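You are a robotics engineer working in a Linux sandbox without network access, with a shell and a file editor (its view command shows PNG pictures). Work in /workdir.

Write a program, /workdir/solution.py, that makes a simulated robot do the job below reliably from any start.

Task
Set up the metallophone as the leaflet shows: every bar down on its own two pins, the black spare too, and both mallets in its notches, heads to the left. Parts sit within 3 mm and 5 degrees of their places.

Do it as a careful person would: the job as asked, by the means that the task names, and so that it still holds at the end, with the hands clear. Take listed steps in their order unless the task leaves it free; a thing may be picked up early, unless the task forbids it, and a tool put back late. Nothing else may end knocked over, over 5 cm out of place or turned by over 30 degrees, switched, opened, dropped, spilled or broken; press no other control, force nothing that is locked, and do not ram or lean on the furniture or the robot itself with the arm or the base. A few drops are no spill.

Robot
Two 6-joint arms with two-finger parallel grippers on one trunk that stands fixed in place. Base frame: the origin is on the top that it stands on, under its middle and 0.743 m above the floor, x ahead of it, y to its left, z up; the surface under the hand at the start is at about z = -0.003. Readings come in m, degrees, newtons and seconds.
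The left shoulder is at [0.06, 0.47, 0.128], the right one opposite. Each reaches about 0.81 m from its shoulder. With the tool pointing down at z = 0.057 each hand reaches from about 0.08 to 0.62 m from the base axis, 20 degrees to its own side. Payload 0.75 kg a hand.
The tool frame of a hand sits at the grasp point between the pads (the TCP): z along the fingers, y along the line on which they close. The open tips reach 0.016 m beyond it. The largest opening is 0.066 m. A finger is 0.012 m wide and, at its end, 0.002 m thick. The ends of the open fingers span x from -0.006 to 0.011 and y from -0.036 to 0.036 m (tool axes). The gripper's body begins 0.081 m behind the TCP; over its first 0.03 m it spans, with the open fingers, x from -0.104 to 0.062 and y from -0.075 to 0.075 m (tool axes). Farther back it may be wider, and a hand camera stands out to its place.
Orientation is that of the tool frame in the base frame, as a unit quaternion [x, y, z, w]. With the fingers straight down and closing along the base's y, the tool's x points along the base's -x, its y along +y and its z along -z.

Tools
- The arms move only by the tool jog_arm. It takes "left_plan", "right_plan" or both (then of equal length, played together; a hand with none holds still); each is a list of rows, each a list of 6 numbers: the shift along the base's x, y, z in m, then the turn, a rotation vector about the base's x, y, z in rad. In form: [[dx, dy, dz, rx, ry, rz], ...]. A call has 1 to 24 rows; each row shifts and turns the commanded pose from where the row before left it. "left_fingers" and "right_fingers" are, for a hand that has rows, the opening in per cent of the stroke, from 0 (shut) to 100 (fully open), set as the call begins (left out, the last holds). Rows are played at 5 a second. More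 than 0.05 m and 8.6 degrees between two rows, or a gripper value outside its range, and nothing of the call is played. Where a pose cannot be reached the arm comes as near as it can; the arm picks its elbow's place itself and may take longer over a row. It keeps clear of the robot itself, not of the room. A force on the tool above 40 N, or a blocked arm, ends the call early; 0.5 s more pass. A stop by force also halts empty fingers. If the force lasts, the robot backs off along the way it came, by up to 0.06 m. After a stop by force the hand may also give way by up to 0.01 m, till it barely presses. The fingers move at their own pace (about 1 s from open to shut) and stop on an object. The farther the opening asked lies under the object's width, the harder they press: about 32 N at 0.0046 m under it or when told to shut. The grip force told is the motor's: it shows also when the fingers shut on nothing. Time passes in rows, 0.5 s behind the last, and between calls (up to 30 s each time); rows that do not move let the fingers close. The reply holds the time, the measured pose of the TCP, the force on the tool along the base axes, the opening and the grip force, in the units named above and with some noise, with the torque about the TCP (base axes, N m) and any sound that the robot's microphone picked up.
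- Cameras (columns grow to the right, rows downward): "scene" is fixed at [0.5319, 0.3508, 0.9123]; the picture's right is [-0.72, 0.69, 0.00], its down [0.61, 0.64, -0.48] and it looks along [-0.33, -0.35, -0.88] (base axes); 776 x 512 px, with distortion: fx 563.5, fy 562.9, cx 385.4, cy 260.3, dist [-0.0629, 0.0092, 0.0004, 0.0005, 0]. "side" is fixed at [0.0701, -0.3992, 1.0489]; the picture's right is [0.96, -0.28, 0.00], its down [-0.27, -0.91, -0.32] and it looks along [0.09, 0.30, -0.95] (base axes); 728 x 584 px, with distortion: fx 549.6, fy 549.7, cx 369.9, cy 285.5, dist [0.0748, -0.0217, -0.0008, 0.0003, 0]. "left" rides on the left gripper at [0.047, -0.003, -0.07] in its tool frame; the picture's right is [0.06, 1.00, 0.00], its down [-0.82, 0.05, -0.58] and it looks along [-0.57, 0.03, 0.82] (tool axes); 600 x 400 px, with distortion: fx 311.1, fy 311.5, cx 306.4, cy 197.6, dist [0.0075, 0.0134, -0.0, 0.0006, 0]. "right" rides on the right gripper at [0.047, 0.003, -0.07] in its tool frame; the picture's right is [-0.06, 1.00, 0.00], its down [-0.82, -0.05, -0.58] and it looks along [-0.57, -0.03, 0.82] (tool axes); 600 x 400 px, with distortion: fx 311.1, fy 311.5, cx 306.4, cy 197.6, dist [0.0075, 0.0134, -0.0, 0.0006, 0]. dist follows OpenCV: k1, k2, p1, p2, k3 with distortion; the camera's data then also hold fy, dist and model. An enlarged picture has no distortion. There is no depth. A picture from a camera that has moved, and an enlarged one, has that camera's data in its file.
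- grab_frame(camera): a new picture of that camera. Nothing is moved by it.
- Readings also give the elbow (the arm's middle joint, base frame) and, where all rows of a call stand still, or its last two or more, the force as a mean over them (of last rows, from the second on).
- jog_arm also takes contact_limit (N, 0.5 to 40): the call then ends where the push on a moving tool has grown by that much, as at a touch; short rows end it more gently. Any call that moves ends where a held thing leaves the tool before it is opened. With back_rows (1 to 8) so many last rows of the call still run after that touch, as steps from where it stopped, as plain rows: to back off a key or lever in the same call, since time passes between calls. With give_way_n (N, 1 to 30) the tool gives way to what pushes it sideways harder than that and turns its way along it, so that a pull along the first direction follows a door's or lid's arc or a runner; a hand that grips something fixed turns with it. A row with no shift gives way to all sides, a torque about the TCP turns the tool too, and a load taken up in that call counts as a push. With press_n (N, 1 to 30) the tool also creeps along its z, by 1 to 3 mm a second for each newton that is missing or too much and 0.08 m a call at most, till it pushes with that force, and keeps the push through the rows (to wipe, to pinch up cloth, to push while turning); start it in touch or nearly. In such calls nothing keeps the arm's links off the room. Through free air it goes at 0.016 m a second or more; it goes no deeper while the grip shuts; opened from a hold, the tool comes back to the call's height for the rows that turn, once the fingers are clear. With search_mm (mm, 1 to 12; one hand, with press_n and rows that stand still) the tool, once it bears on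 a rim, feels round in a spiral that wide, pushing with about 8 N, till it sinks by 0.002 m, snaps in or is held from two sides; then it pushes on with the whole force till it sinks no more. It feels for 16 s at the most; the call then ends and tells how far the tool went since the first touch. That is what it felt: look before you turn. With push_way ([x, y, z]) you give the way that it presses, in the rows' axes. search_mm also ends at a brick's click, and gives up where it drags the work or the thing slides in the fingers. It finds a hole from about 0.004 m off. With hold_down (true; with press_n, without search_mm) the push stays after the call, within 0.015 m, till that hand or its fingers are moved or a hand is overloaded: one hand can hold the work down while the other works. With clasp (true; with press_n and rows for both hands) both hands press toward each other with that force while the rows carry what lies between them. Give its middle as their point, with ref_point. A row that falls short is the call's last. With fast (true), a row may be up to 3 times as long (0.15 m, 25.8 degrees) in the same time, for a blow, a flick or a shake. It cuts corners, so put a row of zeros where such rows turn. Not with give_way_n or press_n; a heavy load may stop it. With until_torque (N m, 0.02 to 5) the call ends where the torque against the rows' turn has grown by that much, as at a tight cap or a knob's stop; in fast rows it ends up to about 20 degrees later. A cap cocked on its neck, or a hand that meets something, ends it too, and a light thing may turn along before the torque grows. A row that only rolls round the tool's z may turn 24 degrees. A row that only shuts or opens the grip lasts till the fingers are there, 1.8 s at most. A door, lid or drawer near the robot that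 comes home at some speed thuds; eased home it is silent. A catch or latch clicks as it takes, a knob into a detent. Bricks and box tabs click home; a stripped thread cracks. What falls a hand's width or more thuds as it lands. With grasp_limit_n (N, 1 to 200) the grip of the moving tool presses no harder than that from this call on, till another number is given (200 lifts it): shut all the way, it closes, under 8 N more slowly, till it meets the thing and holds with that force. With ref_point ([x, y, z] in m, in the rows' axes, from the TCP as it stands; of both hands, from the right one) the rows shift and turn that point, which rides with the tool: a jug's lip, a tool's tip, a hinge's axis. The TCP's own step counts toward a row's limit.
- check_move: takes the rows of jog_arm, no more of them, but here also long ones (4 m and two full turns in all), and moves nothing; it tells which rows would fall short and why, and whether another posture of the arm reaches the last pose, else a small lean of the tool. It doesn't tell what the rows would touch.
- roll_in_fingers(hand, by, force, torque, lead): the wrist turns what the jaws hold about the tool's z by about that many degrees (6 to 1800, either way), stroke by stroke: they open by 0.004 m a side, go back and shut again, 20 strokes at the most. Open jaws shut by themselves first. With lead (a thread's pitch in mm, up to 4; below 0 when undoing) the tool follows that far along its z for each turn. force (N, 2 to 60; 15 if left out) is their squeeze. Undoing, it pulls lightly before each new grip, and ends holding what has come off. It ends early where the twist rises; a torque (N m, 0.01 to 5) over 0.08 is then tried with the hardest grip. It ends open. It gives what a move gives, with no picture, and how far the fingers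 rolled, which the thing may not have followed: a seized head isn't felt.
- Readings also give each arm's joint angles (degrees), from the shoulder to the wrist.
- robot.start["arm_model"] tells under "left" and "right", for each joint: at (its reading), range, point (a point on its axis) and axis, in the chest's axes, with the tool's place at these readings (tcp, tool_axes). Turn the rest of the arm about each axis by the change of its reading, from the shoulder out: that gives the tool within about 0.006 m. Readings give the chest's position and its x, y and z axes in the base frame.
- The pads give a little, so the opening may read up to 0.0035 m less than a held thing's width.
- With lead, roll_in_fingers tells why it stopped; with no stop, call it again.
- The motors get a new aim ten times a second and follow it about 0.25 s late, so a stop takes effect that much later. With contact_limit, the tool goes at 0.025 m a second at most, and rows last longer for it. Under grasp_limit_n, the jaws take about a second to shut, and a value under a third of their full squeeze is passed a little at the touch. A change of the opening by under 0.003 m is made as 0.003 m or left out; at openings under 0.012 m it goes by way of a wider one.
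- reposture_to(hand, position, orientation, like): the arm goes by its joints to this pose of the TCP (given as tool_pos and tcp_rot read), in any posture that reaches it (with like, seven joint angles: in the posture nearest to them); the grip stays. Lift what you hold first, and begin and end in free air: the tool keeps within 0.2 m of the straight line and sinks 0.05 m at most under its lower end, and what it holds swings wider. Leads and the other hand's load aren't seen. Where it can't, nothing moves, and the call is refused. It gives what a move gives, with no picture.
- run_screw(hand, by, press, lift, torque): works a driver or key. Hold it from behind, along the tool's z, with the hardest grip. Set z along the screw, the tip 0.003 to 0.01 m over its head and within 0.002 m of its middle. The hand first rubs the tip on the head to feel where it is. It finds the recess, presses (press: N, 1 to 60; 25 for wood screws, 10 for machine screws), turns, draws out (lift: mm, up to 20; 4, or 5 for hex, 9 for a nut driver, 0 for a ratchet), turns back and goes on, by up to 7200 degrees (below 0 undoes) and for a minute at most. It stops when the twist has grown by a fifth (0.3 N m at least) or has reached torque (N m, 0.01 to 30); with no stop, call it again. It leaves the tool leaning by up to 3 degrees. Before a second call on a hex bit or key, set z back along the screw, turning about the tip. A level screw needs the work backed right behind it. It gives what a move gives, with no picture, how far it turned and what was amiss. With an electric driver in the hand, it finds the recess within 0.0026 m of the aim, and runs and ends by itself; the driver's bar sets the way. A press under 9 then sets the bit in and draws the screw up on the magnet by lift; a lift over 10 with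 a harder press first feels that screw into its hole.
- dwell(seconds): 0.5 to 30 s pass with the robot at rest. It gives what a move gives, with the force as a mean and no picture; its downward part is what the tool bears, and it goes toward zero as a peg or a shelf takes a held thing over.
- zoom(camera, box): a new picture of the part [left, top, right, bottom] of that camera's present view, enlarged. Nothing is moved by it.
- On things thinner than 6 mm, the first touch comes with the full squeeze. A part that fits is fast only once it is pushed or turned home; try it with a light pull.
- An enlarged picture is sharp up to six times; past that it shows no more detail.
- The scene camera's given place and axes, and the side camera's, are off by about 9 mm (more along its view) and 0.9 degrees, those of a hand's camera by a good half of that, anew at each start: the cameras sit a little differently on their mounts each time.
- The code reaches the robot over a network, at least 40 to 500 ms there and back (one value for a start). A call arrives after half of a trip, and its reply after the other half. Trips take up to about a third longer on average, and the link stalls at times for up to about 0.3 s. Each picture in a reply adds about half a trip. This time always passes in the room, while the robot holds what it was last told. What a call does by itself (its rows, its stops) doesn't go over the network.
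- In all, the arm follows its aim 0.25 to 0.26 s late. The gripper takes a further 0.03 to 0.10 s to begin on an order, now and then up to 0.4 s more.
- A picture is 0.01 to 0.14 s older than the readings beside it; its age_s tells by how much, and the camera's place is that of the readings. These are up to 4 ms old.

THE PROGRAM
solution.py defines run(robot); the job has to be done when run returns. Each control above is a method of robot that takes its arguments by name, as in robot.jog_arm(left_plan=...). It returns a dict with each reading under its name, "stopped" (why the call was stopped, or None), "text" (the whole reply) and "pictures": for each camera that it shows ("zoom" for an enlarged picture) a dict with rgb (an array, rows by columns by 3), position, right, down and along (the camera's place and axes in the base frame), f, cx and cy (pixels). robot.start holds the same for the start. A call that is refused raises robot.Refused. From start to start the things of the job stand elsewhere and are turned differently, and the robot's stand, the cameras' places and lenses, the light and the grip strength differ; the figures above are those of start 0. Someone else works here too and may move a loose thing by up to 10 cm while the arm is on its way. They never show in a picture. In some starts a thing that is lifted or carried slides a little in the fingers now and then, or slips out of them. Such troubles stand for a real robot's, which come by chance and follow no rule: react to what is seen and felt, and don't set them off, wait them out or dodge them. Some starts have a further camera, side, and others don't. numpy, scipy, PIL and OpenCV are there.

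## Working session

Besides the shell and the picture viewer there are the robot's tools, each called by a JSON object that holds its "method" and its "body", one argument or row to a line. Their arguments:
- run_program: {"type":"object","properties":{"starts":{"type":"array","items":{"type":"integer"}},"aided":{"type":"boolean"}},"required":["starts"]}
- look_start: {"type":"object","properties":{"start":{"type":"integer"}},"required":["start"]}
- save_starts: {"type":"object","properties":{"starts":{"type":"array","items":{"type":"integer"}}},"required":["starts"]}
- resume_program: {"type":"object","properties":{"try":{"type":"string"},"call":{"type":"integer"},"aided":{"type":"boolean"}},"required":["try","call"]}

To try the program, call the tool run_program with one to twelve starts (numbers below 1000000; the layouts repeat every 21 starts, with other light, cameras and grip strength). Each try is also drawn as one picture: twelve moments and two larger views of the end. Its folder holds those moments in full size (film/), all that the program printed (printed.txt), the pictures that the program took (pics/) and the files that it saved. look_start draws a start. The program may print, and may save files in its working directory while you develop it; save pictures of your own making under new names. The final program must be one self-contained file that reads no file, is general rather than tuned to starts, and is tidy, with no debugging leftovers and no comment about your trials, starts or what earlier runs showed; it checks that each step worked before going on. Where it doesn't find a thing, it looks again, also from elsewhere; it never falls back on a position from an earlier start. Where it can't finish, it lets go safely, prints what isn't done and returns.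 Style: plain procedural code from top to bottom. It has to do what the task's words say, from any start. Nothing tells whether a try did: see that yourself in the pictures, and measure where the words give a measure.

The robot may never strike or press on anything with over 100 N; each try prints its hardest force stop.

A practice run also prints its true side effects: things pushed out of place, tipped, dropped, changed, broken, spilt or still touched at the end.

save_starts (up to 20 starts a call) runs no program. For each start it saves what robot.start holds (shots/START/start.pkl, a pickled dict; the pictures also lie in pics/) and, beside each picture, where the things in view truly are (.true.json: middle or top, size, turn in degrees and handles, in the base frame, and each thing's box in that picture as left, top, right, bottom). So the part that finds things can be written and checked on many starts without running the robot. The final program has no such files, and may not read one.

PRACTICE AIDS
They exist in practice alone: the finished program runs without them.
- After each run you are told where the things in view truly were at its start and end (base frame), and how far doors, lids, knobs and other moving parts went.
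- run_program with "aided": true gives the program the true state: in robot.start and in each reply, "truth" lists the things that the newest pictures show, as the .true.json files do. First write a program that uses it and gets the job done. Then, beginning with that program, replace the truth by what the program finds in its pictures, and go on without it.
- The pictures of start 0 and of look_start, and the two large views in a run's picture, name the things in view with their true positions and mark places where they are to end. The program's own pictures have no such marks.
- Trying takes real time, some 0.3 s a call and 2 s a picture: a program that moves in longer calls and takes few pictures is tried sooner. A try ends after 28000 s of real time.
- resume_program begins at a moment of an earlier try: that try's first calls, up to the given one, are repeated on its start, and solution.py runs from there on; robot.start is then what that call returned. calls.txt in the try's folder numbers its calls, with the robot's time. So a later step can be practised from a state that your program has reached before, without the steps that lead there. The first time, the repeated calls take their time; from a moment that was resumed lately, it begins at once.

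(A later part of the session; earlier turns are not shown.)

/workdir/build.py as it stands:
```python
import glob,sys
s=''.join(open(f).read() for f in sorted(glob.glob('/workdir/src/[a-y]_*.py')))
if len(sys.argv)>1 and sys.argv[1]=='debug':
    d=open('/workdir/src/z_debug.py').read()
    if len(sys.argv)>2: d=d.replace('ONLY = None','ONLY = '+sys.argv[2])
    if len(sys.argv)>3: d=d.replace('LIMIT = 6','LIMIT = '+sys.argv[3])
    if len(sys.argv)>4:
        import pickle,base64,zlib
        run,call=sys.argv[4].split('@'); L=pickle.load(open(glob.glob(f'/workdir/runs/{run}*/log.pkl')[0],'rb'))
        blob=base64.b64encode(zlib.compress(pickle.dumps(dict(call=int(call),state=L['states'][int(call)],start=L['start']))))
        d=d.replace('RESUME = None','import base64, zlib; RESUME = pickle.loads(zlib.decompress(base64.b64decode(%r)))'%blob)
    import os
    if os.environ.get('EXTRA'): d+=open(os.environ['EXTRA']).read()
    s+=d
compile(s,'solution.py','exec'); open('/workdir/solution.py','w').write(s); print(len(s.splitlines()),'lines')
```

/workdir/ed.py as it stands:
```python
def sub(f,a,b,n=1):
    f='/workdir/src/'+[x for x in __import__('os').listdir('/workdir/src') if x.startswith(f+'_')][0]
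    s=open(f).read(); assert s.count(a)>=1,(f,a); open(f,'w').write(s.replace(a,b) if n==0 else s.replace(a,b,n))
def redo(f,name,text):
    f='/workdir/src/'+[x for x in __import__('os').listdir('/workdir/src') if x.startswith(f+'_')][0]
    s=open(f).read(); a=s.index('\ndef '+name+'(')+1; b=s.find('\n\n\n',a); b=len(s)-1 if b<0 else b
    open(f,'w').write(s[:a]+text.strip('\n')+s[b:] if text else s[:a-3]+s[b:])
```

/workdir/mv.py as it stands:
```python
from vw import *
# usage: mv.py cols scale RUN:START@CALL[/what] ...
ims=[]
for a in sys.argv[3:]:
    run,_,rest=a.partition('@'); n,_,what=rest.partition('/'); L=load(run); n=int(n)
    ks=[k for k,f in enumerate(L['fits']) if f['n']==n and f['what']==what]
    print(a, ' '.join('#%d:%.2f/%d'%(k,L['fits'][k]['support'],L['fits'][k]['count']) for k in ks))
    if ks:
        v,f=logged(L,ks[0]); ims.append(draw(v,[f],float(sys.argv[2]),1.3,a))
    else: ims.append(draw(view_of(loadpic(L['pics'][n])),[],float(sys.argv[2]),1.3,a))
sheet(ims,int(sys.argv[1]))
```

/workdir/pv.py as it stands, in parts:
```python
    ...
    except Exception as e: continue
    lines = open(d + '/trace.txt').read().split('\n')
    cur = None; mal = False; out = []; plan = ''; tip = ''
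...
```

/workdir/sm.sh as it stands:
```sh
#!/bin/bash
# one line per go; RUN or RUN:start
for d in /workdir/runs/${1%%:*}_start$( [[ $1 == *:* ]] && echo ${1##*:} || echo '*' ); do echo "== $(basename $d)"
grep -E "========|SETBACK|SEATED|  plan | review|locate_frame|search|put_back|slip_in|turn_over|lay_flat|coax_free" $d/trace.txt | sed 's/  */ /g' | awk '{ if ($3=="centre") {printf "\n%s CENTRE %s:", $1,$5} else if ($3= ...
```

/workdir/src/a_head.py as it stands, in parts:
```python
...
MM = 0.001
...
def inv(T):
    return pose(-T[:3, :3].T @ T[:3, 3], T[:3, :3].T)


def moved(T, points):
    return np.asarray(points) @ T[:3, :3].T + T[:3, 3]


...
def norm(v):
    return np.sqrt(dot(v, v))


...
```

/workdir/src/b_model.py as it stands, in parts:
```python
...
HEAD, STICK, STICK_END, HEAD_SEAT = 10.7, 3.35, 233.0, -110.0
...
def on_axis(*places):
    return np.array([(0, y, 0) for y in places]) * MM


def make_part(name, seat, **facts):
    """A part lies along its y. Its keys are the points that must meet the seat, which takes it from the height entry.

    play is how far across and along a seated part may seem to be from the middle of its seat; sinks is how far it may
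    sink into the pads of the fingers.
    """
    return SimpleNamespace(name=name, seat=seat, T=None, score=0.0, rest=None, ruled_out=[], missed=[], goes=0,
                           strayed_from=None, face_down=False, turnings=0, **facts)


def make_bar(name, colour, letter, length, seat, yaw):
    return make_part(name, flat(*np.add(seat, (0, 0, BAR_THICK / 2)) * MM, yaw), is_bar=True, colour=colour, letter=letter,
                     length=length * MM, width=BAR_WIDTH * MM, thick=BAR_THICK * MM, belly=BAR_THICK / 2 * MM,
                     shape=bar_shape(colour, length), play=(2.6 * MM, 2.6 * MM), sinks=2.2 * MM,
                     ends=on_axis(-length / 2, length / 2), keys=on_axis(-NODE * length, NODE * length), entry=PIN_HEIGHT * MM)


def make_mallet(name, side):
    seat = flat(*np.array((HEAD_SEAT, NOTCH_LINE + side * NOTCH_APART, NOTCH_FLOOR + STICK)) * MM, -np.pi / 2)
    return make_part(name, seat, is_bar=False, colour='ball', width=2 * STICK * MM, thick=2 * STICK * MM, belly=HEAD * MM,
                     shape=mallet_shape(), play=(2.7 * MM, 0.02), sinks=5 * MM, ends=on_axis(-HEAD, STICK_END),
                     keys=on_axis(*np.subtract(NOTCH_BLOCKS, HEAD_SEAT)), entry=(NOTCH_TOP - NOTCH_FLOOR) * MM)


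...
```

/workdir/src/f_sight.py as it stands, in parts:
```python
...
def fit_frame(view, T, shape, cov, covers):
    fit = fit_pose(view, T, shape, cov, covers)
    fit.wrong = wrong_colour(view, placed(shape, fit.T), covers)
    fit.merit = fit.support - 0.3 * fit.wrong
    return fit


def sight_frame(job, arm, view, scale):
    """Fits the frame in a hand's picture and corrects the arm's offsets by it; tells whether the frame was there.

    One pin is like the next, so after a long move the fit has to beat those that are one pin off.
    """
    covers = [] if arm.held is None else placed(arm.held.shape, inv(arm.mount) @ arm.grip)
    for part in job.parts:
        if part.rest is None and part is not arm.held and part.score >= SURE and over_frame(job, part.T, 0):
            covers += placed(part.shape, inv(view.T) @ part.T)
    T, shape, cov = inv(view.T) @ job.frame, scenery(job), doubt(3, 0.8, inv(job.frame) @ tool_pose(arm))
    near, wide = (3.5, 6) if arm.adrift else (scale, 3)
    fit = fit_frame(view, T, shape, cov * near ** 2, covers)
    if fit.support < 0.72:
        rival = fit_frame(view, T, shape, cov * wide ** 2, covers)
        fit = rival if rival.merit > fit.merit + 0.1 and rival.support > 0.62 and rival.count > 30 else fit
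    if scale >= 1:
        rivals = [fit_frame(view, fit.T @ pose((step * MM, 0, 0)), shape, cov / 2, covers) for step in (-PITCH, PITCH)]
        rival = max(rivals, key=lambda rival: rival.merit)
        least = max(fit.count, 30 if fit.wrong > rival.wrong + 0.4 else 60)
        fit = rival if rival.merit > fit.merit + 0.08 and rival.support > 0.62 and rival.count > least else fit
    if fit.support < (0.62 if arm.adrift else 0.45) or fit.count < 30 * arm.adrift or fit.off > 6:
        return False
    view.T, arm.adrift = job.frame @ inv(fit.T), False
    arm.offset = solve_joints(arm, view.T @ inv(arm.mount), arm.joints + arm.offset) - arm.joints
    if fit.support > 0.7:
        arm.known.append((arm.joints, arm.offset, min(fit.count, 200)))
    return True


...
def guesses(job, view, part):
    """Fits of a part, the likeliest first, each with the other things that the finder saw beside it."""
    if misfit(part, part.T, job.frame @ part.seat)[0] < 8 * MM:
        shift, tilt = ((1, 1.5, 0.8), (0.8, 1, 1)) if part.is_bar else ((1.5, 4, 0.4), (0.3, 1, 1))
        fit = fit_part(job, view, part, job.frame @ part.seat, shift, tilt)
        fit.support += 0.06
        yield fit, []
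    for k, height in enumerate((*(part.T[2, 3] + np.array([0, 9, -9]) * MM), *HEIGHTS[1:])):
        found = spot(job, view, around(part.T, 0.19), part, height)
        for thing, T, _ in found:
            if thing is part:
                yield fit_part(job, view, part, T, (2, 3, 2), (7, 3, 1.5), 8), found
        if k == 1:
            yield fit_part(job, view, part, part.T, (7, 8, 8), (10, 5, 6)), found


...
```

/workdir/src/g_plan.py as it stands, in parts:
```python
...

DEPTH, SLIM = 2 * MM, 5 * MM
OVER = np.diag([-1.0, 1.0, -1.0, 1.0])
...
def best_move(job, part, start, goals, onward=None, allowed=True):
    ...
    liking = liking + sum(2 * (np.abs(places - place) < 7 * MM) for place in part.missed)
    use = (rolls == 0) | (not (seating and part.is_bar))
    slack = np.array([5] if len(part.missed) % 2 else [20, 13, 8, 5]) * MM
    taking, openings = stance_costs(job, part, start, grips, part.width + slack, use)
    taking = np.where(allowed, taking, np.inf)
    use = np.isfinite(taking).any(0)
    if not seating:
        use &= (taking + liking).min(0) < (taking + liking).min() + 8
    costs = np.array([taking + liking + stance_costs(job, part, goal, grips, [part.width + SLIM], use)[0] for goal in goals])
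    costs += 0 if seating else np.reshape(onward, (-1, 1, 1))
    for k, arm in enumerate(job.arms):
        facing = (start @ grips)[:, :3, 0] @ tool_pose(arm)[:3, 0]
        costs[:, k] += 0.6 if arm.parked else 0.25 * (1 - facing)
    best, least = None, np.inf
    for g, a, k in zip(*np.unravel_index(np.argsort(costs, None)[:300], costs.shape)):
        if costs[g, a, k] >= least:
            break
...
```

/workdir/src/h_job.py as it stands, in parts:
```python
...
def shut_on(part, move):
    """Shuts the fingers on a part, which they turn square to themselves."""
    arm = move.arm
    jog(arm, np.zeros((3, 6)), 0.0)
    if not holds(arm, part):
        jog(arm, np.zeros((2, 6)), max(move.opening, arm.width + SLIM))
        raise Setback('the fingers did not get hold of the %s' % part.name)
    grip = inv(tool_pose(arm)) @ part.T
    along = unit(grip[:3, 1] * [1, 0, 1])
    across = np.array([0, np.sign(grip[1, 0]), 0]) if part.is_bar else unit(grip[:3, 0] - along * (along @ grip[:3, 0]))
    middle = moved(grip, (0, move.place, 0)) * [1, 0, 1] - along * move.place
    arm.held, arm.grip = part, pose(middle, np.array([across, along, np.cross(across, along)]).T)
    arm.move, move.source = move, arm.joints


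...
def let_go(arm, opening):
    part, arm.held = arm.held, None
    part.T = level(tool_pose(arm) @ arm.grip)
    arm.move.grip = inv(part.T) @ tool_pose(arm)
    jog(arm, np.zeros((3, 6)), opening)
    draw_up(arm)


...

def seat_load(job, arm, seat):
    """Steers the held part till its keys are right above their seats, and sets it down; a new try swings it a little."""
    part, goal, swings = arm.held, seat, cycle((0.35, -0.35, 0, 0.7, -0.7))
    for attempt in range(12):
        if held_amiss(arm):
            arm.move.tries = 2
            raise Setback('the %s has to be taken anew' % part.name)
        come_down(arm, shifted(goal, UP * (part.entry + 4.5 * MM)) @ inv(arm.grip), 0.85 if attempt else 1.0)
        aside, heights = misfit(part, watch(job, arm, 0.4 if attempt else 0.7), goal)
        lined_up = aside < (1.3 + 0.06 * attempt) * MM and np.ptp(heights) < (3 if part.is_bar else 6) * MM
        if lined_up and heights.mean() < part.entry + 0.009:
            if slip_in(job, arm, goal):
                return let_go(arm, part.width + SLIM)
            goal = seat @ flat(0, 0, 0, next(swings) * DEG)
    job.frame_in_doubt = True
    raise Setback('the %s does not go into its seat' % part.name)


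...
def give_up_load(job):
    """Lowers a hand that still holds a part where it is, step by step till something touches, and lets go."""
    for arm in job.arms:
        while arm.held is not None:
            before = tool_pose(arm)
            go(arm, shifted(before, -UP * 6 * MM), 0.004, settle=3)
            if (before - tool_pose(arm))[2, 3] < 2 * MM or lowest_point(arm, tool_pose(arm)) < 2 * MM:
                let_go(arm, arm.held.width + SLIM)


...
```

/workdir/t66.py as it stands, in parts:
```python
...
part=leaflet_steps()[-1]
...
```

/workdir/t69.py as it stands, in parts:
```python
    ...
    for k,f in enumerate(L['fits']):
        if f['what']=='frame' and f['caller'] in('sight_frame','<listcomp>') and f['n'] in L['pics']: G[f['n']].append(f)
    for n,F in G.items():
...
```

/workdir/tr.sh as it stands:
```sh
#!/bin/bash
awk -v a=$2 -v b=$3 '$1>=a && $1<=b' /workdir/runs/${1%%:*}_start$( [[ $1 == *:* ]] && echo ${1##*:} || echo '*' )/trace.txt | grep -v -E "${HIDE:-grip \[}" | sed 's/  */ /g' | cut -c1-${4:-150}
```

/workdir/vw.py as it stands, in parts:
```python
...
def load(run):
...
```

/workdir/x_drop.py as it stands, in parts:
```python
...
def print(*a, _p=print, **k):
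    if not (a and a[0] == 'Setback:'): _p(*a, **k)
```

View /workdir/m0.png

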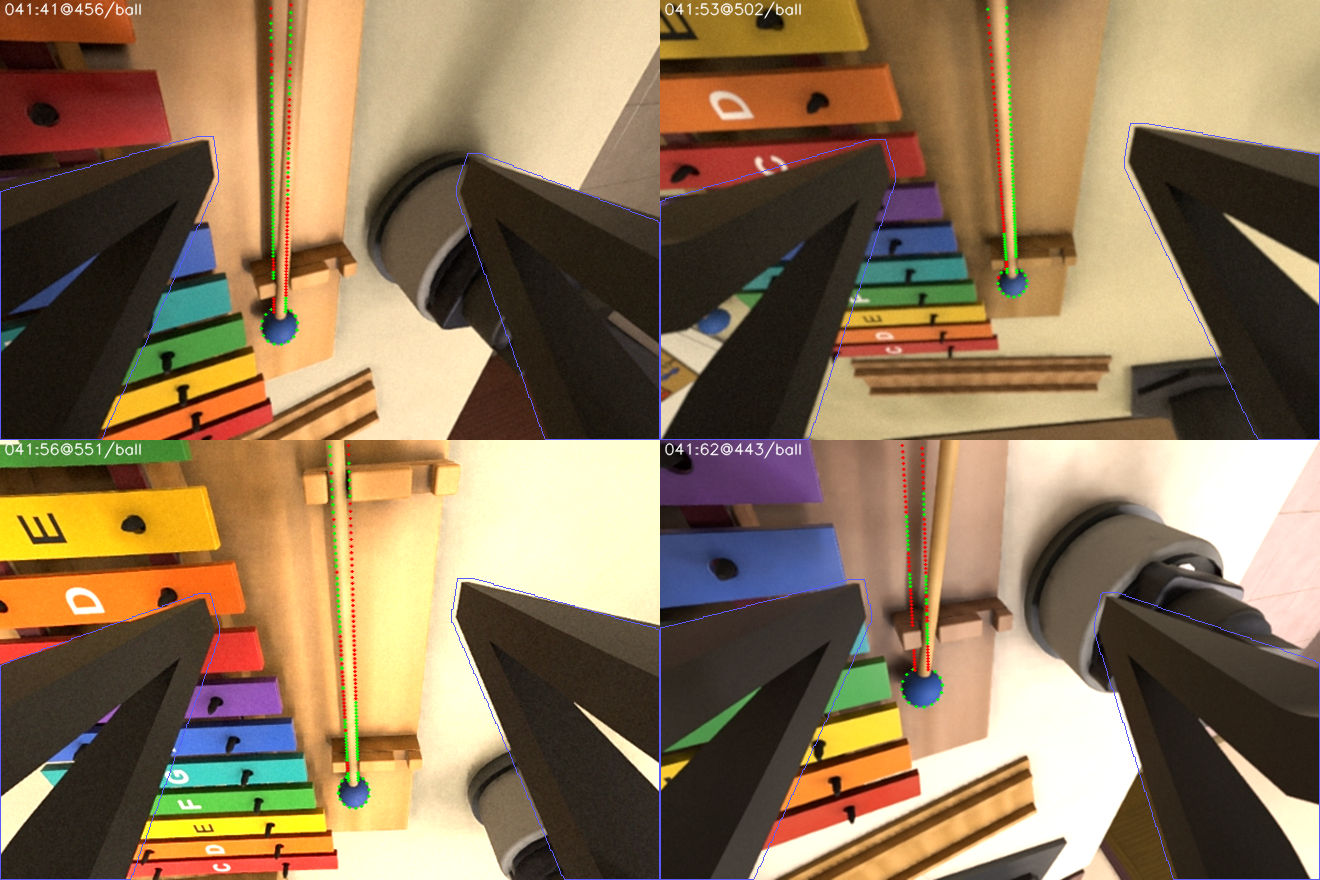

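```bash
cd /workdir && grep -n "SLIM" src/*.py; cat > e9.py <<'E'
from ed import *
sub('b','''    sink into the pads of the fingers.''','''    sink into the pads of the fingers, and release is how far these open at its seat.''')
sub('b','''play=(2.6 * MM, 2.6 * MM), sinks=2.2 * MM,''','''play=(2.6 * MM, 2.6 * MM), sinks=2.2 * MM, release=25 * MM,''')
sub('b','''sinks=5 * MM, ends=on_axis(-HEAD, STICK_END),''','''sinks=5 * MM, release=19 * MM, ends=on_axis(-HEAD, STICK_END),''')
sub('g','''grips, [part.width + SLIM], use)''','''grips, [part.release], use)''')
sub('h','''let_go(arm, part.width + SLIM)''','''let_go(arm, part.release)''',0)
sub('h','''let_go(arm, arm.held.width + SLIM)''','''let_go(arm, arm.held.release)''',0)
sub('h','''arm.width + SLIM''','''arm.width + 5 * MM''',0)
sub('g','''DEPTH, SLIM = 2 * MM, 5 * MM''','''DEPTH = 2 * MM''')
sub('f','''        fit.support += 0.06
''','''        fit.support += 0.06 if part.is_bar else 0.12
''')
E
python3 e9.py; grep -n "SLIM" src/*.py; awk 'length>128' src/[a-h]*.py;  HIDE="spot|worth|seat\?" ./tr.sh 041:56 238 250 150; python3 mv.py 2 1 041:56@243/frame 041:56@245/frame
```

```text
src/g_plan.py:5:DEPTH, SLIM = 2 * MM, 5 * MM
src/g_plan.py:113:    costs = np.array([taking + liking + stance_costs(job, part, goal, grips, [part.width + SLIM], use)[0] for goal in goals])
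src/h_job.py:120:        jog(arm, np.zeros((2, 6)), max(move.opening, arm.width + SLIM))
src/h_job.py:209:                return let_go(arm, part.width + SLIM)
src/h_job.py:277:                let_go(arm, arm.held.width + SLIM)
src/h_job.py:423:    let_go(arm, part.width + SLIM)
 238 542.0 fit#190 purple sup 0.99 n 238 off 0.3 [ 0.3 -0.1 -0.6] [-0.2 -0. -0.1] 1.0 1.0 0.9
 238 542.0 tip [ 0.2 18.4 -2.5] True
 240 546.2 go l [449. 344.4 51.5] left [ 0.5 0.8 -0.2] [0.2 0.1 0.7] w 18.9
 241 547.7 go l [449.4 345.2 104.2] left [-0.2 0.4 0.7] [-0.1 -0.2 0.6] w 18.9
 241 547.7 deliver
 242 552.5 travel l [188.3 -85.4 104.2] left [ 0.9 -2.3 -4.9] [ 0.6 -0.2 -0.9] w 18.9
 243 552.5 fit#191 purple sup 0.94 n 200 off 0.2 [ 0.1 0.2 -0.1] [-0.3 -0. 0.1] 1.0 1.0 0.8
 243 552.5 grip [-0.1 19. -2.5] w 18.9
 243 552.5 fit#192 frame sup 0.70 n 86 off 0.5 [-0.1 -0.5 -0.7] [ 0.1 -0.1 -0.2] 
 243 552.5 fit#193 frame sup 0.81 n 98 off 2.1 [ 8.4 3.4 -8.1] [ 0.8 -3.7 -1.5] 
 243 552.5 fit#194 frame sup 0.83 n 100 off 0.9 [ 0.6 -1.5 -0.8] [-0.1 -0.2 -0.1] 
 243 552.5 fit#195 frame sup 0.61 n 77 off 0.9 [-0.4 1.9 0.6] [ 0.4 -0.1 0. ] 
 243 552.5 lay_down
 244 556.8 go l [ 184.8 -101. 56.6] left [ 1. -1.3 1.5] [-0. 0. -0.1] w 18.9
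 245 556.8 fit#196 purple sup 0.95 n 203 off 0.2 [-0. 0.1 0.1] [ 0.1 -0. 0. ] 1.0 1.0 0.8
 245 556.8 grip [-0. 19. -2.7] w 18.9
 245 556.8 fit#197 frame sup 0.40 n 8 off 2.7 [ 3.6 -1.6 2.2] [-0.1 -0.5 0.6] 
 245 556.8 fit#198 frame sup 0.82 n 18 off 1.9 [-0.8 -4.1 6.7] [-0.7 2.7 2.2] 
 245 556.8 SETBACK the frame is not where it was
 245 556.8 advance ======== long purple bar
 245 556.8 locate_frame
 246 559.6 go l [ 185.9 -102.3 104.4] left [-1.2 1.1 -7.5] [0.9 0.4 0. ] w 18.9
 247 564.2 travel l [328. 437. 220.] left [-3.5 -1. -1.3] [ 0.5 -0.1 0.4] w 18.9
 248 564.2 fit#199 frame sup 0.73 n 175 off 1.5 [-0.8 -0.3 -6.3] [ 1.4 -0.1 -0.3] 
 248 564.2 fit#200 frame sup 0.32 n 78 off 0.7 [-4. -0.7 -1. ] [ 0.1 -0. -0.5] 
 248 564.2 fit#201 frame sup 0.21 n 55 off 2.9 [24.9 -1.8 -0.9] [0.2 0. 0. ] 
 248 564.2 fit#202 frame sup 0.26 n 65 off 0.6 [-4.1 -0.9 0.5] [-0.2 0.1 -0.2] 
 248 564.2 calibrate
 249 570.7 travel l [235.7 1.8 200. ] left [ 0.3 2.5 -1.1] [-0.2 -0.1 -0.2] w 18.9
 250 570.7 fit#203 frame sup 0.83 n 126 off 0.4 [-4.1 1.9 0.7] [ 0.3 -0. 0.4] 
 250 570.7 fit#204 frame sup 0.67 n 90 off 1.2 [0.1 1.1 2. ] [-0.1 -0.3 0.1] 
 250 570.7 fit#205 frame sup 0.55 n 96 off 1.0 [ 0.3 -0.9 -1.1] [ 0.2 -0.1 -0. ] 
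041:56@243/frame #192:0.70/86 #193:0.81/98 #194:0.83/100 #195:0.61/77
041:56@245/frame #197:0.40/8 #198:0.82/18
```

View /workdir/m0.png

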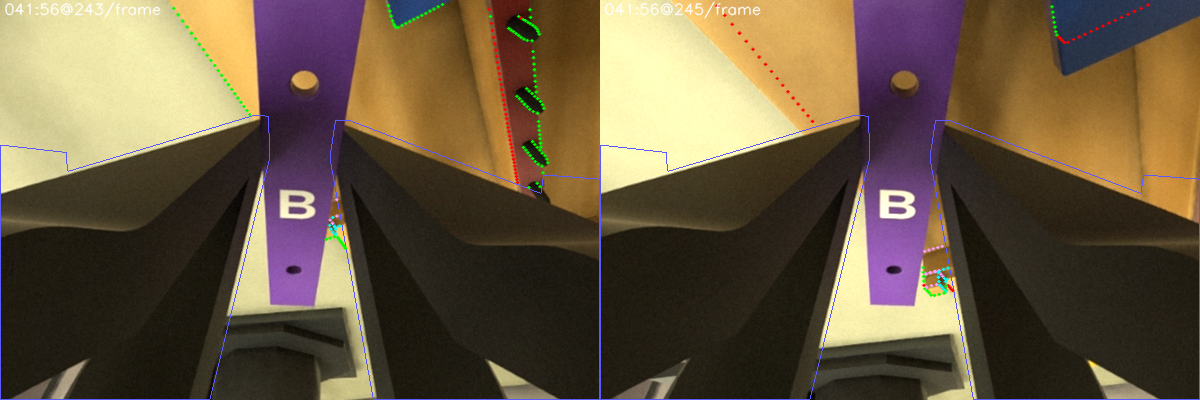

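```bash
cd /workdir && cat > rv.py <<'E'
from vw import *
np.set_printoptions(suppress=True, precision=0, linewidth=200)
tot = 0; sizes = []
for d in sorted(glob.glob('runs/04[0-9]_*')):
    run = d[5:].replace('_start', ':'); L = load(run); groups = {}
    adrift = set()
    ctx = ''; ctxs = {}
    for l in open(d + '/trace.txt'):
        w = l.split()
        if len(w) > 2 and w[2] in ('calibrate', 'inspect', 'deliver', 'seat_load', 'lay_down', 'locate_frame', 'review', 'search', 'centre'): ctx = w[2]
        if len(w) > 2 and w[2].startswith('fit#'): ctxs[int(w[2][4:])] = ctx
    for k, f in enumerate(L['fits']):
        if f['what'] == 'frame' and f['caller'] in ('sight_frame', '<listcomp>'): groups.setdefault(f['n'], []).append(k)
    ns = list(groups)
    for i, n in enumerate(ns):
        F = [L['fits'][k] for k in groups[n]]; c = ctxs[groups[n][0]]
        if c == 'calibrate': continue
        tot += 1
        def shift(f): return norm(moved(inv(f['T']), (0, 0.0, 0.13)) - moved(inv(F[0]['T0']), (0, 0.0, 0.13))) / MM
        best = max(F, key=lambda f: f['support'])
        if c == 'deliver': sizes.append(shift(F[0]) if best['support'] < F[0]['support'] + 0.08 else shift(best))
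        if best['support'] > F[0]['support'] + 0.08 and best['count'] > 30 and norm(moved(inv(best['T']), (0, 0, .13)) - moved(inv(F[0]['T']), (0, 0, .13))) > 6 * MM:
            nx = L['fits'][groups[ns[i + 1]][0]] if i + 1 < len(ns) else F[0]
            print(run, n, c, ' '.join('%.2f/%d@%.0f' % (f['support'], f['count'], shift(f)) for f in F), '| next %.2f/%d off %.1f' % (nx['support'], nx['count'], nx['off']))
print(tot, np.percentile(sizes, [50, 90, 99, 99.7, 100]), len(sizes))
E
python3 rv.py
```

```text
040:44 31 deliver 0.48/65@11 0.81/108@18 0.55/68@17 0.74/85@42 | next 0.93/82 off 3.1
040:47 55 inspect 0.20/23@7 0.96/104@22 0.53/68@35 0.42/31@33 | next 0.74/157 off 3.4
041:56 243 deliver 0.70/86@1 0.81/98@9 0.83/100@27 0.61/77@29 | next 0.40/8 off 2.7
041:56 264 deliver 0.69/89@2 0.83/103@10 0.86/105@26 0.66/87@31 | next 0.51/11 off 3.1
2031 [ 2.  5. 13. 24. 27.] 426
```

```bash
cd /workdir && cat > e9.py <<'E'
from ed import *
sub('f','''        rival = fit_frame(view, T, shape, cov * wide ** 2, covers)
        fit = rival if rival.merit > fit.merit + 0.1 and''','''        rival, lead = fit_frame(view, T, shape, cov * wide ** 2, covers), 0.18 if fit.off < 1 and not arm.adrift else 0.1
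        fit = rival if rival.merit > fit.merit + lead and''')
E
python3 e9.py; awk 'length>128' src/[a-h]*.py; python3 build.py debug None 25; cp -r src old/src_v13; df -h /workdir | tail -1
```

```text
2204 lines
/dev/vda        252G  7.8G   74G  10% /
```

{"method": "run_program", "body": {
  "starts": [81,70,69,83,82,79,64,68]
}}

```text
start 81: the program ran to its end; ended at 1241 s after 500 calls; force stops 0; side effects: none; picture: runs/042_start81/film.png
truly, at the start (base frame, m): metallophone frame middle [0.243, -0.021, 0.025], turned -88.0 degrees; long red bar middle [0.17, 0.314, 0.015], turned 19.0 degrees; long orange bar middle [0.392, -0.32, 0.015], turned 11.0 degrees; long yellow bar middle [0.297, 0.358, 0.015], turned 19.0 degrees; long green bar middle [0.569, -0.286, 0.015], turned 11.0 degrees; long teal bar middle [0.085, 0.284, 0.015], turned 19.0 degrees; long blue bar middle [0.48, -0.303, 0.015], turned 11.0 degrees; long purple bar middle [0.34, 0.373, 0.015], turned 19.0 degrees; short red bar middle [0.525, -0.295, 0.015], turned 11.0 degrees; short orange bar middle [0.212, 0.328, 0.015], turned 19.0 degrees; short yellow bar middle [0.348, -0.329, 0.015], turned 11.0 degrees; short green bar middle [0.613, -0.278, 0.015], turned 11.0 degrees; short teal bar middle [0.127, 0.299, 0.015], turned 19.0 degrees; short blue bar middle [0.436, -0.312, 0.015], turned 11.0 degrees; spare black bar middle [0.255, 0.343, 0.015], turned 19.0 degrees; ball mallet middle [0.432, -0.035, 0.017], turned -81.0 degrees
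truly, at the end (base frame, m): metallophone frame middle [0.243, -0.021, 0.025], turned -88.0 degrees; long red bar middle [0.265, 0.142, 0.043], turned -88.0 degrees; long orange bar middle [0.265, 0.116, 0.043], turned -88.0 degrees; long yellow bar middle [0.267, 0.089, 0.043], turned -88.0 degrees; long green bar middle [0.267, 0.062, 0.043], turned -88.0 degrees; long teal bar middle [0.268, 0.035, 0.043], turned -88.0 degrees; long blue bar middle [0.268, 0.007, 0.043], turned -88.0 degrees; long purple bar middle [0.27, -0.019, 0.043], turned -88.0 degrees; short red bar middle [0.271, -0.047, 0.043], turned -88.0 degrees; short orange bar middle [0.271, -0.074, 0.043], turned -89.0 degrees; short yellow bar middle [0.272, -0.101, 0.043], turned -88.0 degrees; short green bar middle [0.274, -0.128, 0.043], turned -88.0 degrees; short teal bar middle [0.275, -0.154, 0.043], turned -88.0 degrees; short blue bar middle [0.275, -0.182, 0.043], turned -88.0 degrees; spare black bar middle [0.35, -0.13, 0.023], turned -179.0 degrees; ball mallet middle [0.169, -0.024, 0.024], turned -88.0 degrees
The metallophone is set up.
setbacks 0 calls 500 pics 152 robot time 1238 real 1196

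start 70: the program ran to its end; ended at 1333 s after 554 calls; force stops 0; side effects: none; picture: runs/042_start70/film.png
truly, at the start (base frame, m): metallophone frame middle [0.255, -0.053, 0.019], turned -71.0 degrees; long red bar middle [0.196, 0.283, 0.009], turned 22.0 degrees; long orange bar middle [0.216, -0.366, 0.009], turned -16.0 degrees; long yellow bar middle [0.321, 0.332, 0.009], turned 22.0 degrees; long green bar middle [0.389, -0.417, 0.009], turned -16.0 degrees; long teal bar middle [0.112, 0.25, 0.009], turned 22.0 degrees; long blue bar middle [0.302, -0.391, 0.009], turned -16.0 degrees; long purple bar middle [0.363, 0.349, 0.009], turned 22.0 degrees; short red bar middle [0.346, -0.404, 0.009], turned -16.0 degrees; short orange bar middle [0.237, 0.299, 0.009], turned 22.0 degrees; short yellow bar middle [0.173, -0.353, 0.009], turned -16.0 degrees; short green bar middle [0.432, -0.429, 0.009], turned -16.0 degrees; short teal bar middle [0.154, 0.266, 0.009], turned 22.0 degrees; short blue bar middle [0.26, -0.401, 0.007], turned 151.0 degrees; spare black bar middle [0.279, 0.316, 0.009], turned 22.0 degrees; ball mallet middle [0.46, 0.014, 0.011], turned -90.0 degrees
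truly, at the end (base frame, m): metallophone frame middle [0.255, -0.053, 0.019], turned -71.0 degrees; long red bar middle [0.228, 0.11, 0.037], turned -71.0 degrees; long orange bar middle [0.236, 0.084, 0.037], turned -71.0 degrees; long yellow bar middle [0.245, 0.059, 0.037], turned -71.0 degrees; long green bar middle [0.253, 0.033, 0.037], turned -71.0 degrees; long teal bar middle [0.262, 0.007, 0.037], turned -71.0 degrees; long blue bar middle [0.271, -0.018, 0.037], turned -71.0 degrees; long purple bar middle [0.28, -0.043, 0.037], turned -71.0 degrees; short red bar middle [0.29, -0.069, 0.037], turned -71.0 degrees; short orange bar middle [0.297, -0.095, 0.037], turned -71.0 degrees; short yellow bar middle [0.306, -0.12, 0.037], turned -71.0 degrees; short green bar middle [0.314, -0.146, 0.037], turned -71.0 degrees; short teal bar middle [0.323, -0.171, 0.037], turned -71.0 degrees; short blue bar middle [0.331, -0.198, 0.037], turned -71.0 degrees; spare black bar middle [0.389, -0.125, 0.017], turned -161.0 degrees; ball mallet middle [0.187, -0.078, 0.018], turned -71.0 degrees
The metallophone is set up.
setbacks 0 calls 554 pics 167 robot time 1330 real 1304

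start 69: the program ran to its end; ended at 1181 s after 532 calls; force stops 0; side effects: none; picture: runs/042_start69/film.png
truly, at the start (base frame, m): metallophone frame middle [0.2, -0.058, 0.022], turned -92.0 degrees; long red bar middle [0.152, 0.277, 0.011], turned 0.0 degrees; long orange bar middle [0.21, -0.369, 0.011], turned -19.0 degrees; long yellow bar middle [0.287, 0.277, 0.011], turned 0.0 degrees; long green bar middle [0.38, -0.426, 0.011], turned -19.0 degrees; long teal bar middle [0.062, 0.278, 0.011], turned 0.0 degrees; long blue bar middle [0.295, -0.398, 0.011], turned -19.0 degrees; long purple bar middle [0.332, 0.277, 0.011], turned 0.0 degrees; short red bar middle [0.338, -0.412, 0.011], turned -19.0 degrees; short orange bar middle [0.197, 0.277, 0.011], turned 0.0 degrees; short yellow bar middle [0.167, -0.354, 0.011], turned -19.0 degrees; short green bar middle [0.423, -0.441, 0.011], turned -19.0 degrees; short teal bar middle [0.107, 0.278, 0.011], turned 0.0 degrees; short blue bar middle [0.252, -0.383, 0.011], turned -19.0 degrees; spare black bar middle [0.242, 0.277, 0.011], turned 0.0 degrees; ball mallet middle [0.362, -0.063, 0.014], turned -92.0 degrees
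truly, at the end (base frame, m): metallophone frame middle [0.2, -0.058, 0.022], turned -92.0 degrees; long red bar middle [0.232, 0.103, 0.039], turned -91.0 degrees; long orange bar middle [0.231, 0.077, 0.039], turned -92.0 degrees; long yellow bar middle [0.231, 0.049, 0.039], turned -92.0 degrees; long green bar middle [0.23, 0.023, 0.039], turned -92.0 degrees; long teal bar middle [0.23, -0.004, 0.039], turned -92.0 degrees; long blue bar middle [0.228, -0.031, 0.039], turned -92.0 degrees; long purple bar middle [0.228, -0.058, 0.039], turned -92.0 degrees; short red bar middle [0.226, -0.085, 0.039], turned -92.0 degrees; short orange bar middle [0.225, -0.112, 0.039], turned -92.0 degrees; short yellow bar middle [0.225, -0.139, 0.039], turned -91.0 degrees; short green bar middle [0.223, -0.166, 0.039], turned -92.0 degrees; short teal bar middle [0.223, -0.193, 0.039], turned -92.0 degrees; short blue bar middle [0.222, -0.221, 0.039], turned -92.0 degrees; spare black bar middle [0.3, -0.174, 0.019], turned 178.0 degrees; ball mallet middle [0.097, -0.055, 0.021], turned -92.0 degrees
The metallophone is set up.
setbacks 0 calls 532 pics 164 robot time 1179 real 1179

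start 83: the program ran to its end; ended at 1120 s after 545 calls; force stops 0; side effects: none; picture: runs/042_start83/film.png
truly, at the start (base frame, m): metallophone frame middle [0.211, -0.027, 0.02], turned -75.0 degrees; long red bar middle [0.065, 0.263, 0.01], turned 27.0 degrees; long orange bar middle [0.315, -0.32, 0.01], turned 7.0 degrees; long yellow bar middle [0.185, 0.326, 0.01], turned 27.0 degrees; long green bar middle [0.494, -0.298, 0.01], turned 7.0 degrees; long teal bar middle [-0.014, 0.222, 0.01], turned 27.0 degrees; long blue bar middle [0.405, -0.309, 0.01], turned 7.0 degrees; long purple bar middle [0.225, 0.346, 0.01], turned 27.0 degrees; short red bar middle [0.449, -0.304, 0.01], turned 7.0 degrees; short orange bar middle [0.105, 0.284, 0.01], turned 27.0 degrees; short yellow bar middle [0.271, -0.325, 0.01], turned 7.0 degrees; short green bar middle [0.539, -0.293, 0.01], turned 7.0 degrees; short teal bar middle [0.025, 0.243, 0.01], turned 27.0 degrees; short blue bar middle [0.36, -0.314, 0.01], turned 7.0 degrees; spare black bar middle [0.145, 0.305, 0.01], turned 27.0 degrees; ball mallet middle [0.352, 0.112, 0.013], turned -75.0 degrees
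truly, at the end (base frame, m): metallophone frame middle [0.211, -0.027, 0.02], turned -75.0 degrees; long red bar middle [0.194, 0.137, 0.038], turned -75.0 degrees; long orange bar middle [0.202, 0.111, 0.038], turned -75.0 degrees; long yellow bar middle [0.208, 0.085, 0.038], turned -75.0 degrees; long green bar middle [0.217, 0.059, 0.038], turned -75.0 degrees; long teal bar middle [0.223, 0.033, 0.038], turned -75.0 degrees; long blue bar middle [0.229, 0.007, 0.038], turned -75.0 degrees; long purple bar middle [0.236, -0.019, 0.038], turned -75.0 degrees; short red bar middle [0.244, -0.046, 0.038], turned -75.0 degrees; short orange bar middle [0.252, -0.071, 0.038], turned -75.0 degrees; short yellow bar middle [0.258, -0.097, 0.038], turned -75.0 degrees; short green bar middle [0.265, -0.125, 0.038], turned -75.0 degrees; short teal bar middle [0.274, -0.15, 0.038], turned -75.0 degrees; short blue bar middle [0.279, -0.177, 0.038], turned -75.0 degrees; spare black bar middle [0.34, -0.108, 0.018], turned -165.0 degrees; ball mallet middle [0.142, -0.046, 0.02], turned -75.0 degrees
Setback: the right arm was stopped: stopped in row 4 (right hand): the held thing left the tool; the commanded pose is now the measured one
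Setback: the right arm was stopped: stopped in row 8 (right hand): the held thing left the tool; the commanded pose is now the measured one
Setback: the left arm was stopped: stopped in row 4 (left hand): the held thing left the tool; the commanded pose is now the measured one
The metallophone is set up.
setbacks 3 calls 545 pics 172 robot time 1118 real 1150

start 82: the program ran to its end; ended at 1195 s after 531 calls; force stops 0; side effects: none; picture: runs/042_start82/film.png
truly, at the start (base frame, m): metallophone frame middle [0.228, -0.076, 0.021], turned -90.0 degrees; long red bar middle [0.18, 0.281, 0.01], turned -8.0 degrees; long orange bar middle [0.244, -0.457, 0.01], turned 24.0 degrees; long yellow bar middle [0.314, 0.263, 0.01], turned -8.0 degrees; long green bar middle [0.409, -0.384, 0.01], turned 24.0 degrees; long teal bar middle [0.091, 0.293, 0.01], turned -8.0 degrees; long blue bar middle [0.327, -0.421, 0.01], turned 24.0 degrees; long purple bar middle [0.358, 0.257, 0.01], turned -8.0 degrees; short red bar middle [0.368, -0.402, 0.01], turned 24.0 degrees; short orange bar middle [0.225, 0.275, 0.01], turned -8.0 degrees; short yellow bar middle [0.203, -0.476, 0.01], turned 24.0 degrees; short green bar middle [0.45, -0.366, 0.01], turned 24.0 degrees; short teal bar middle [0.135, 0.287, 0.01], turned -8.0 degrees; short blue bar middle [0.331, -0.521, -0.003], turned 13.0 degrees; spare black bar middle [0.269, 0.269, 0.01], turned -8.0 degrees; ball mallet middle [0.399, -0.111, 0.013], turned -83.0 degrees
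truly, at the end (base frame, m): metallophone frame middle [0.228, -0.075, 0.021], turned -90.0 degrees; long red bar middle [0.256, 0.087, 0.038], turned -90.0 degrees; long orange bar middle [0.255, 0.061, 0.038], turned -90.0 degrees; long yellow bar middle [0.255, 0.033, 0.038], turned -90.0 degrees; long green bar middle [0.255, 0.007, 0.038], turned -90.0 degrees; long teal bar middle [0.255, -0.02, 0.038], turned -90.0 degrees; long blue bar middle [0.256, -0.047, 0.038], turned -90.0 degrees; long purple bar middle [0.254, -0.075, 0.038], turned -90.0 degrees; short red bar middle [0.256, -0.103, 0.038], turned -90.0 degrees; short orange bar middle [0.255, -0.128, 0.038], turned -90.0 degrees; short yellow bar middle [0.255, -0.155, 0.038], turned -90.0 degrees; short green bar middle [0.255, -0.182, 0.038], turned -90.0 degrees; short teal bar middle [0.254, -0.209, 0.038], turned -90.0 degrees; short blue bar middle [0.255, -0.236, 0.038], turned -90.0 degrees; spare black bar middle [0.332, -0.188, 0.018], turned 179.0 degrees; ball mallet middle [0.124, -0.077, 0.02], turned -90.0 degrees
Setback: the right arm was stopped: stopped in row 1 (right hand): the held thing left the tool; the commanded pose is now the measured one
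The metallophone is set up.
setbacks 1 calls 531 pics 166 robot time 1193 real 1176

start 79: the program ran to its end; ended at 1255 s after 542 calls; force stops 0; side effects: none; picture: runs/042_start79/film.png
truly, at the start (base frame, m): metallophone frame middle [0.229, 0.093, 0.024], turned -86.0 degrees; long red bar middle [0.283, 0.468, 0.013], turned 4.0 degrees; long orange bar middle [0.177, -0.264, 0.013], turned 6.0 degrees; long yellow bar middle [0.418, 0.478, 0.013], turned 4.0 degrees; long green bar middle [0.356, -0.245, 0.013], turned 6.0 degrees; long teal bar middle [0.193, 0.461, 0.013], turned 4.0 degrees; long blue bar middle [0.267, -0.254, 0.013], turned 6.0 degrees; long purple bar middle [0.463, 0.482, 0.013], turned 4.0 degrees; short red bar middle [0.311, -0.249, 0.013], turned 6.0 degrees; short orange bar middle [0.328, 0.471, 0.013], turned 4.0 degrees; short yellow bar middle [0.132, -0.269, 0.013], turned 6.0 degrees; short green bar middle [0.401, -0.24, 0.013], turned 6.0 degrees; short teal bar middle [0.238, 0.464, 0.013], turned 4.0 degrees; short blue bar middle [0.222, -0.259, 0.013], turned 6.0 degrees; spare black bar middle [0.373, 0.475, 0.013], turned 4.0 degrees; ball mallet middle [0.412, 0.142, 0.016], turned -78.0 degrees
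truly, at the end (base frame, m): metallophone frame middle [0.229, 0.094, 0.024], turned -86.0 degrees; long red bar middle [0.243, 0.258, 0.041], turned -86.0 degrees; long orange bar middle [0.246, 0.231, 0.041], turned -86.0 degrees; long yellow bar middle [0.247, 0.204, 0.041], turned -86.0 degrees; long green bar middle [0.249, 0.177, 0.041], turned -87.0 degrees; long teal bar middle [0.251, 0.15, 0.041], turned -86.0 degrees; long blue bar middle [0.254, 0.124, 0.041], turned -86.0 degrees; long purple bar middle [0.256, 0.097, 0.041], turned -86.0 degrees; short red bar middle [0.257, 0.07, 0.041], turned -86.0 degrees; short orange bar middle [0.26, 0.043, 0.041], turned -86.0 degrees; short yellow bar middle [0.262, 0.016, 0.041], turned -86.0 degrees; short green bar middle [0.265, -0.011, 0.041], turned -86.0 degrees; short teal bar middle [0.267, -0.038, 0.041], turned -86.0 degrees; short blue bar middle [0.268, -0.065, 0.041], turned -86.0 degrees; spare black bar middle [0.34, -0.01, 0.021], turned -176.0 degrees; ball mallet middle [0.157, 0.088, 0.023], turned -86.0 degrees
Setback: the right arm was stopped: stopped in row 4 (right hand): the held thing left the tool; the commanded pose is now the measured one
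The metallophone is set up.
setbacks 1 calls 542 pics 168 robot time 1252 real 1254

start 64: the program ran to its end; ended at 1213 s after 568 calls; force stops 0; side effects: none; picture: runs/042_start64/film.png
truly, at the start (base frame, m): metallophone frame middle [0.272, -0.001, 0.021], turned 102.0 degrees; long red bar middle [0.311, 0.363, 0.011], turned 11.0 degrees; long orange bar middle [0.239, -0.378, 0.011], turned 15.0 degrees; long yellow bar middle [0.443, 0.389, 0.011], turned 11.0 degrees; long green bar middle [0.412, -0.331, 0.011], turned 15.0 degrees; long teal bar middle [0.222, 0.345, 0.011], turned 11.0 degrees; long blue bar middle [0.326, -0.355, 0.011], turned 15.0 degrees; long purple bar middle [0.487, 0.397, 0.011], turned 11.0 degrees; short red bar middle [0.369, -0.343, 0.011], turned 15.0 degrees; short orange bar middle [0.355, 0.371, 0.011], turned 11.0 degrees; short yellow bar middle [0.195, -0.39, 0.011], turned 15.0 degrees; short green bar middle [0.456, -0.319, 0.011], turned 15.0 degrees; short teal bar middle [0.266, 0.354, 0.011], turned 11.0 degrees; short blue bar middle [0.291, -0.425, 0.006], turned -157.0 degrees; spare black bar middle [0.399, 0.38, 0.011], turned 11.0 degrees; ball mallet middle [0.44, -0.062, 0.013], turned -81.0 degrees
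truly, at the end (base frame, m): metallophone frame middle [0.272, -0.003, 0.021], turned 102.0 degrees; long red bar middle [0.278, -0.167, 0.039], turned 101.0 degrees; long orange bar middle [0.272, -0.14, 0.039], turned 101.0 degrees; long yellow bar middle [0.268, -0.115, 0.039], turned 102.0 degrees; long green bar middle [0.262, -0.088, 0.039], turned 102.0 degrees; long teal bar middle [0.256, -0.06, 0.039], turned 101.0 degrees; long blue bar middle [0.25, -0.036, 0.039], turned 102.0 degrees; long purple bar middle [0.245, -0.009, 0.039], turned 102.0 degrees; short red bar middle [0.239, 0.017, 0.039], turned 102.0 degrees; short orange bar middle [0.233, 0.044, 0.039], turned 102.0 degrees; short yellow bar middle [0.228, 0.07, 0.039], turned 102.0 degrees; short green bar middle [0.222, 0.097, 0.039], turned 102.0 degrees; short teal bar middle [0.217, 0.124, 0.039], turned 102.0 degrees; short blue bar middle [0.212, 0.151, 0.039], turned 101.0 degrees; spare black bar middle [0.148, 0.087, 0.019], turned 12.0 degrees; ball mallet middle [0.342, 0.015, 0.02], turned 102.0 degrees
Setback: the right arm was stopped: stopped in row 6 (right hand): the held thing left the tool; the commanded pose is now the measured one
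Setback: the right arm was stopped: stopped in row 4 (right hand): the held thing left the tool; the commanded pose is now the measured one
The metallophone is set up.
setbacks 2 calls 568 pics 180 robot time 1211 real 1246

start 68: the program ran to its end; ended at 1221 s after 534 calls; force stops 0; side effects: none; picture: runs/042_start68/film.png
truly, at the start (base frame, m): metallophone frame middle [0.249, -0.121, 0.023], turned -106.0 degrees; long red bar middle [0.274, 0.247, 0.012], turned -23.0 degrees; long orange bar middle [0.325, -0.436, 0.012], turned -17.0 degrees; long yellow bar middle [0.398, 0.194, 0.012], turned -23.0 degrees; long green bar middle [0.497, -0.489, 0.012], turned -17.0 degrees; long teal bar middle [0.191, 0.282, 0.012], turned -23.0 degrees; long blue bar middle [0.411, -0.462, 0.012], turned -17.0 degrees; long purple bar middle [0.44, 0.177, 0.012], turned -23.0 degrees; short red bar middle [0.454, -0.475, 0.012], turned -17.0 degrees; short orange bar middle [0.315, 0.23, 0.012], turned -23.0 degrees; short yellow bar middle [0.282, -0.422, 0.012], turned -17.0 degrees; short green bar middle [0.54, -0.502, 0.012], turned -17.0 degrees; short teal bar middle [0.232, 0.265, 0.012], turned -23.0 degrees; short blue bar middle [0.368, -0.449, 0.012], turned -17.0 degrees; spare black bar middle [0.357, 0.212, 0.012], turned -23.0 degrees; ball mallet middle [0.45, -0.121, 0.015], turned -92.0 degrees
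truly, at the end (base frame, m): metallophone frame middle [0.249, -0.121, 0.023], turned -106.0 degrees; long red bar middle [0.321, 0.027, 0.04], turned -107.0 degrees; long orange bar middle [0.314, 0.001, 0.04], turned -106.0 degrees; long yellow bar middle [0.307, -0.025, 0.04], turned -106.0 degrees; long green bar middle [0.298, -0.05, 0.04], turned -106.0 degrees; long teal bar middle [0.29, -0.076, 0.04], turned -107.0 degrees; long blue bar middle [0.283, -0.102, 0.04], turned -107.0 degrees; long purple bar middle [0.274, -0.128, 0.04], turned -106.0 degrees; short red bar middle [0.268, -0.154, 0.04], turned -106.0 degrees; short orange bar middle [0.26, -0.18, 0.04], turned -107.0 degrees; short yellow bar middle [0.252, -0.206, 0.04], turned -106.0 degrees; short green bar middle [0.245, -0.232, 0.04], turned -106.0 degrees; short teal bar middle [0.237, -0.257, 0.04], turned -106.0 degrees; short blue bar middle [0.229, -0.283, 0.04], turned -106.0 degrees; spare black bar middle [0.316, -0.257, 0.02], turned 164.0 degrees; ball mallet middle [0.179, -0.1, 0.022], turned -106.0 degrees
The metallophone is set up.
setbacks 0 calls 534 pics 169 robot time 1218 real 1219
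```

```bash
cd /workdir && ./sm.sh 042 | grep -v '^$' | cut -c1-110; python3 pv.py 42 | sed 's/  */ /g' | head -16; for s in 83 82 79 64; do grep -B6 '!! stopped' runs/042_start$s/trace.txt | grep -E "tip|!!" | sed 's/  */ /g' | cut -c1-60 | paste - -; done
```

```text
== 042_start64
214 long blue: R- R- [226 right arm was stopped: stopped in row 6 (right hand): the held thing left]
226 long blue: R- R+ R+> [239 right arm was stopped: stopped in row 4 (right hand): the held thing left]
239 long blue: R+> R+> turn_over
534 second mallet: R+ R+ inT OK review locate_frame
== 042_start68
471 second mallet: R+ R+ inT OK review locate_frame
499 CENTRE second: OK review locate_frame
== 042_start69
452 second mallet: R+ R+ inT OK review locate_frame
482 CENTRE first: OK
514 CENTRE second: OK review locate_frame
== 042_start70
494 second mallet: R+ R+ inT OK review locate_frame
522 CENTRE second: OK review locate_frame
== 042_start79
142 long green: R+> R+> [153 right arm was stopped: stopped in row 4 (right hand): the held thing left]
485 second mallet: L+ L+ inT OK review locate_frame
510 CENTRE first: OK review locate_frame
== 042_start81
470 second mallet: R+ R+ inT OK review locate_frame
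== 042_start82
199 long blue: R+ R+ [213 right arm was stopped: stopped in row 1 (right hand): the held thing left]
499 second mallet: R+ R+ inT OK review locate_frame
== 042_start83
124 long green: R- R- [136 right arm was stopped: stopped in row 4 (right hand): the held thing left]
238 short red: R- R- [249 right arm was stopped: stopped in row 8 (right hand): the held thing left]
274 short orange: L-> L-> [287 left arm was stopped: stopped in row 4 (left hand): the held thing left]
485 second mallet: R+ R+ inT OK review locate_frame
514 CENTRE second: OK review locate_frame
134
100 az 41 042:70 336 short yellow r 1 p 6 lean 20 seat [1]
101 az 43 042:69 298 short yellow r -1 p -6 lean 20 seat [0]
106 az 46 042:81 47 long red l 1 p 18 lean 20 seat [-2]
109 az 83 042:81 172 long teal l 1 p 18 lean 20 seat [0]
111 az 88 042:69 176 long teal l 1 p 18 lean 20 seat [0]
112 az 15 042:70 75 long orange r 1 p 18 lean 10 RELAY [0]
113 az 16 042:69 77 long orange r 1 p 18 lean 10 RELAY [0]
116 az 25 042:82 342 short yellow r -1 p -18 lean 30 seat [0]
121 az 55 042:69 49 long red l 1 p 12 lean 10 seat [0]
124 az 45 042:83 100 long yellow l 1 p 18 lean 10 seat [0]
127 az 4 042:79 205 long teal l -1 p -54 lean 30 seat [0]
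129 az 71 042:81 372 short teal l -1 p -18 lean 12 RELAY [0]
130 az 75 042:82 179 long teal l 1 p 18 lean 20 seat [0]
132 az 79 042:69 349 short teal l -1 p -12 lean 12 RELAY [0]
137 az 52 042:70 45 long red l -1 p -18 lean 0 seat [0]
 131 275.1 tip [ 3. -16.7 14.8] True	 133 277.9 tip [ 0.2 -18.1 -4.2] True
 136 283.6 !! stopped in row 4 (right hand): the held thing 	 245 502.3 tip [ 2. -16.4 15.5] True
 247 505.2 tip [ 0.5 -20.8 -4.5] True	 249 509.5 !! stopped in row 8 (right hand): the held thing 
 282 582.9 tip [ -0.2 -16.2 13.5] True	 284 585.7 tip [ 2.8 -16.5 -5.4] True
 287 591.5 !! stopped in row 4 (left hand): the held thing l	
 209 469.3 tip [-0.8 18.4 -5.7] True	 213 476.7 !! stopped in row 1 (right hand): the held thing 
 148 363.0 tip [ 4.4 20.6 14.2] True	 150 366.2 tip [-0.9 18.1 -4.5] True
 153 372.8 !! stopped in row 4 (right hand): the held thing 	
 222 478.3 tip [ -1.5 -17.5 -2.9] True	 226 486.1 !! stopped in row 6 (right hand): the held thing 
 234 504.9 tip [ 0.6 19.6 14.8] True	 236 507.8 tip [-0.3 17.6 -2.5] True
 239 513.6 !! stopped in row 4 (right hand): the held thing 	
```

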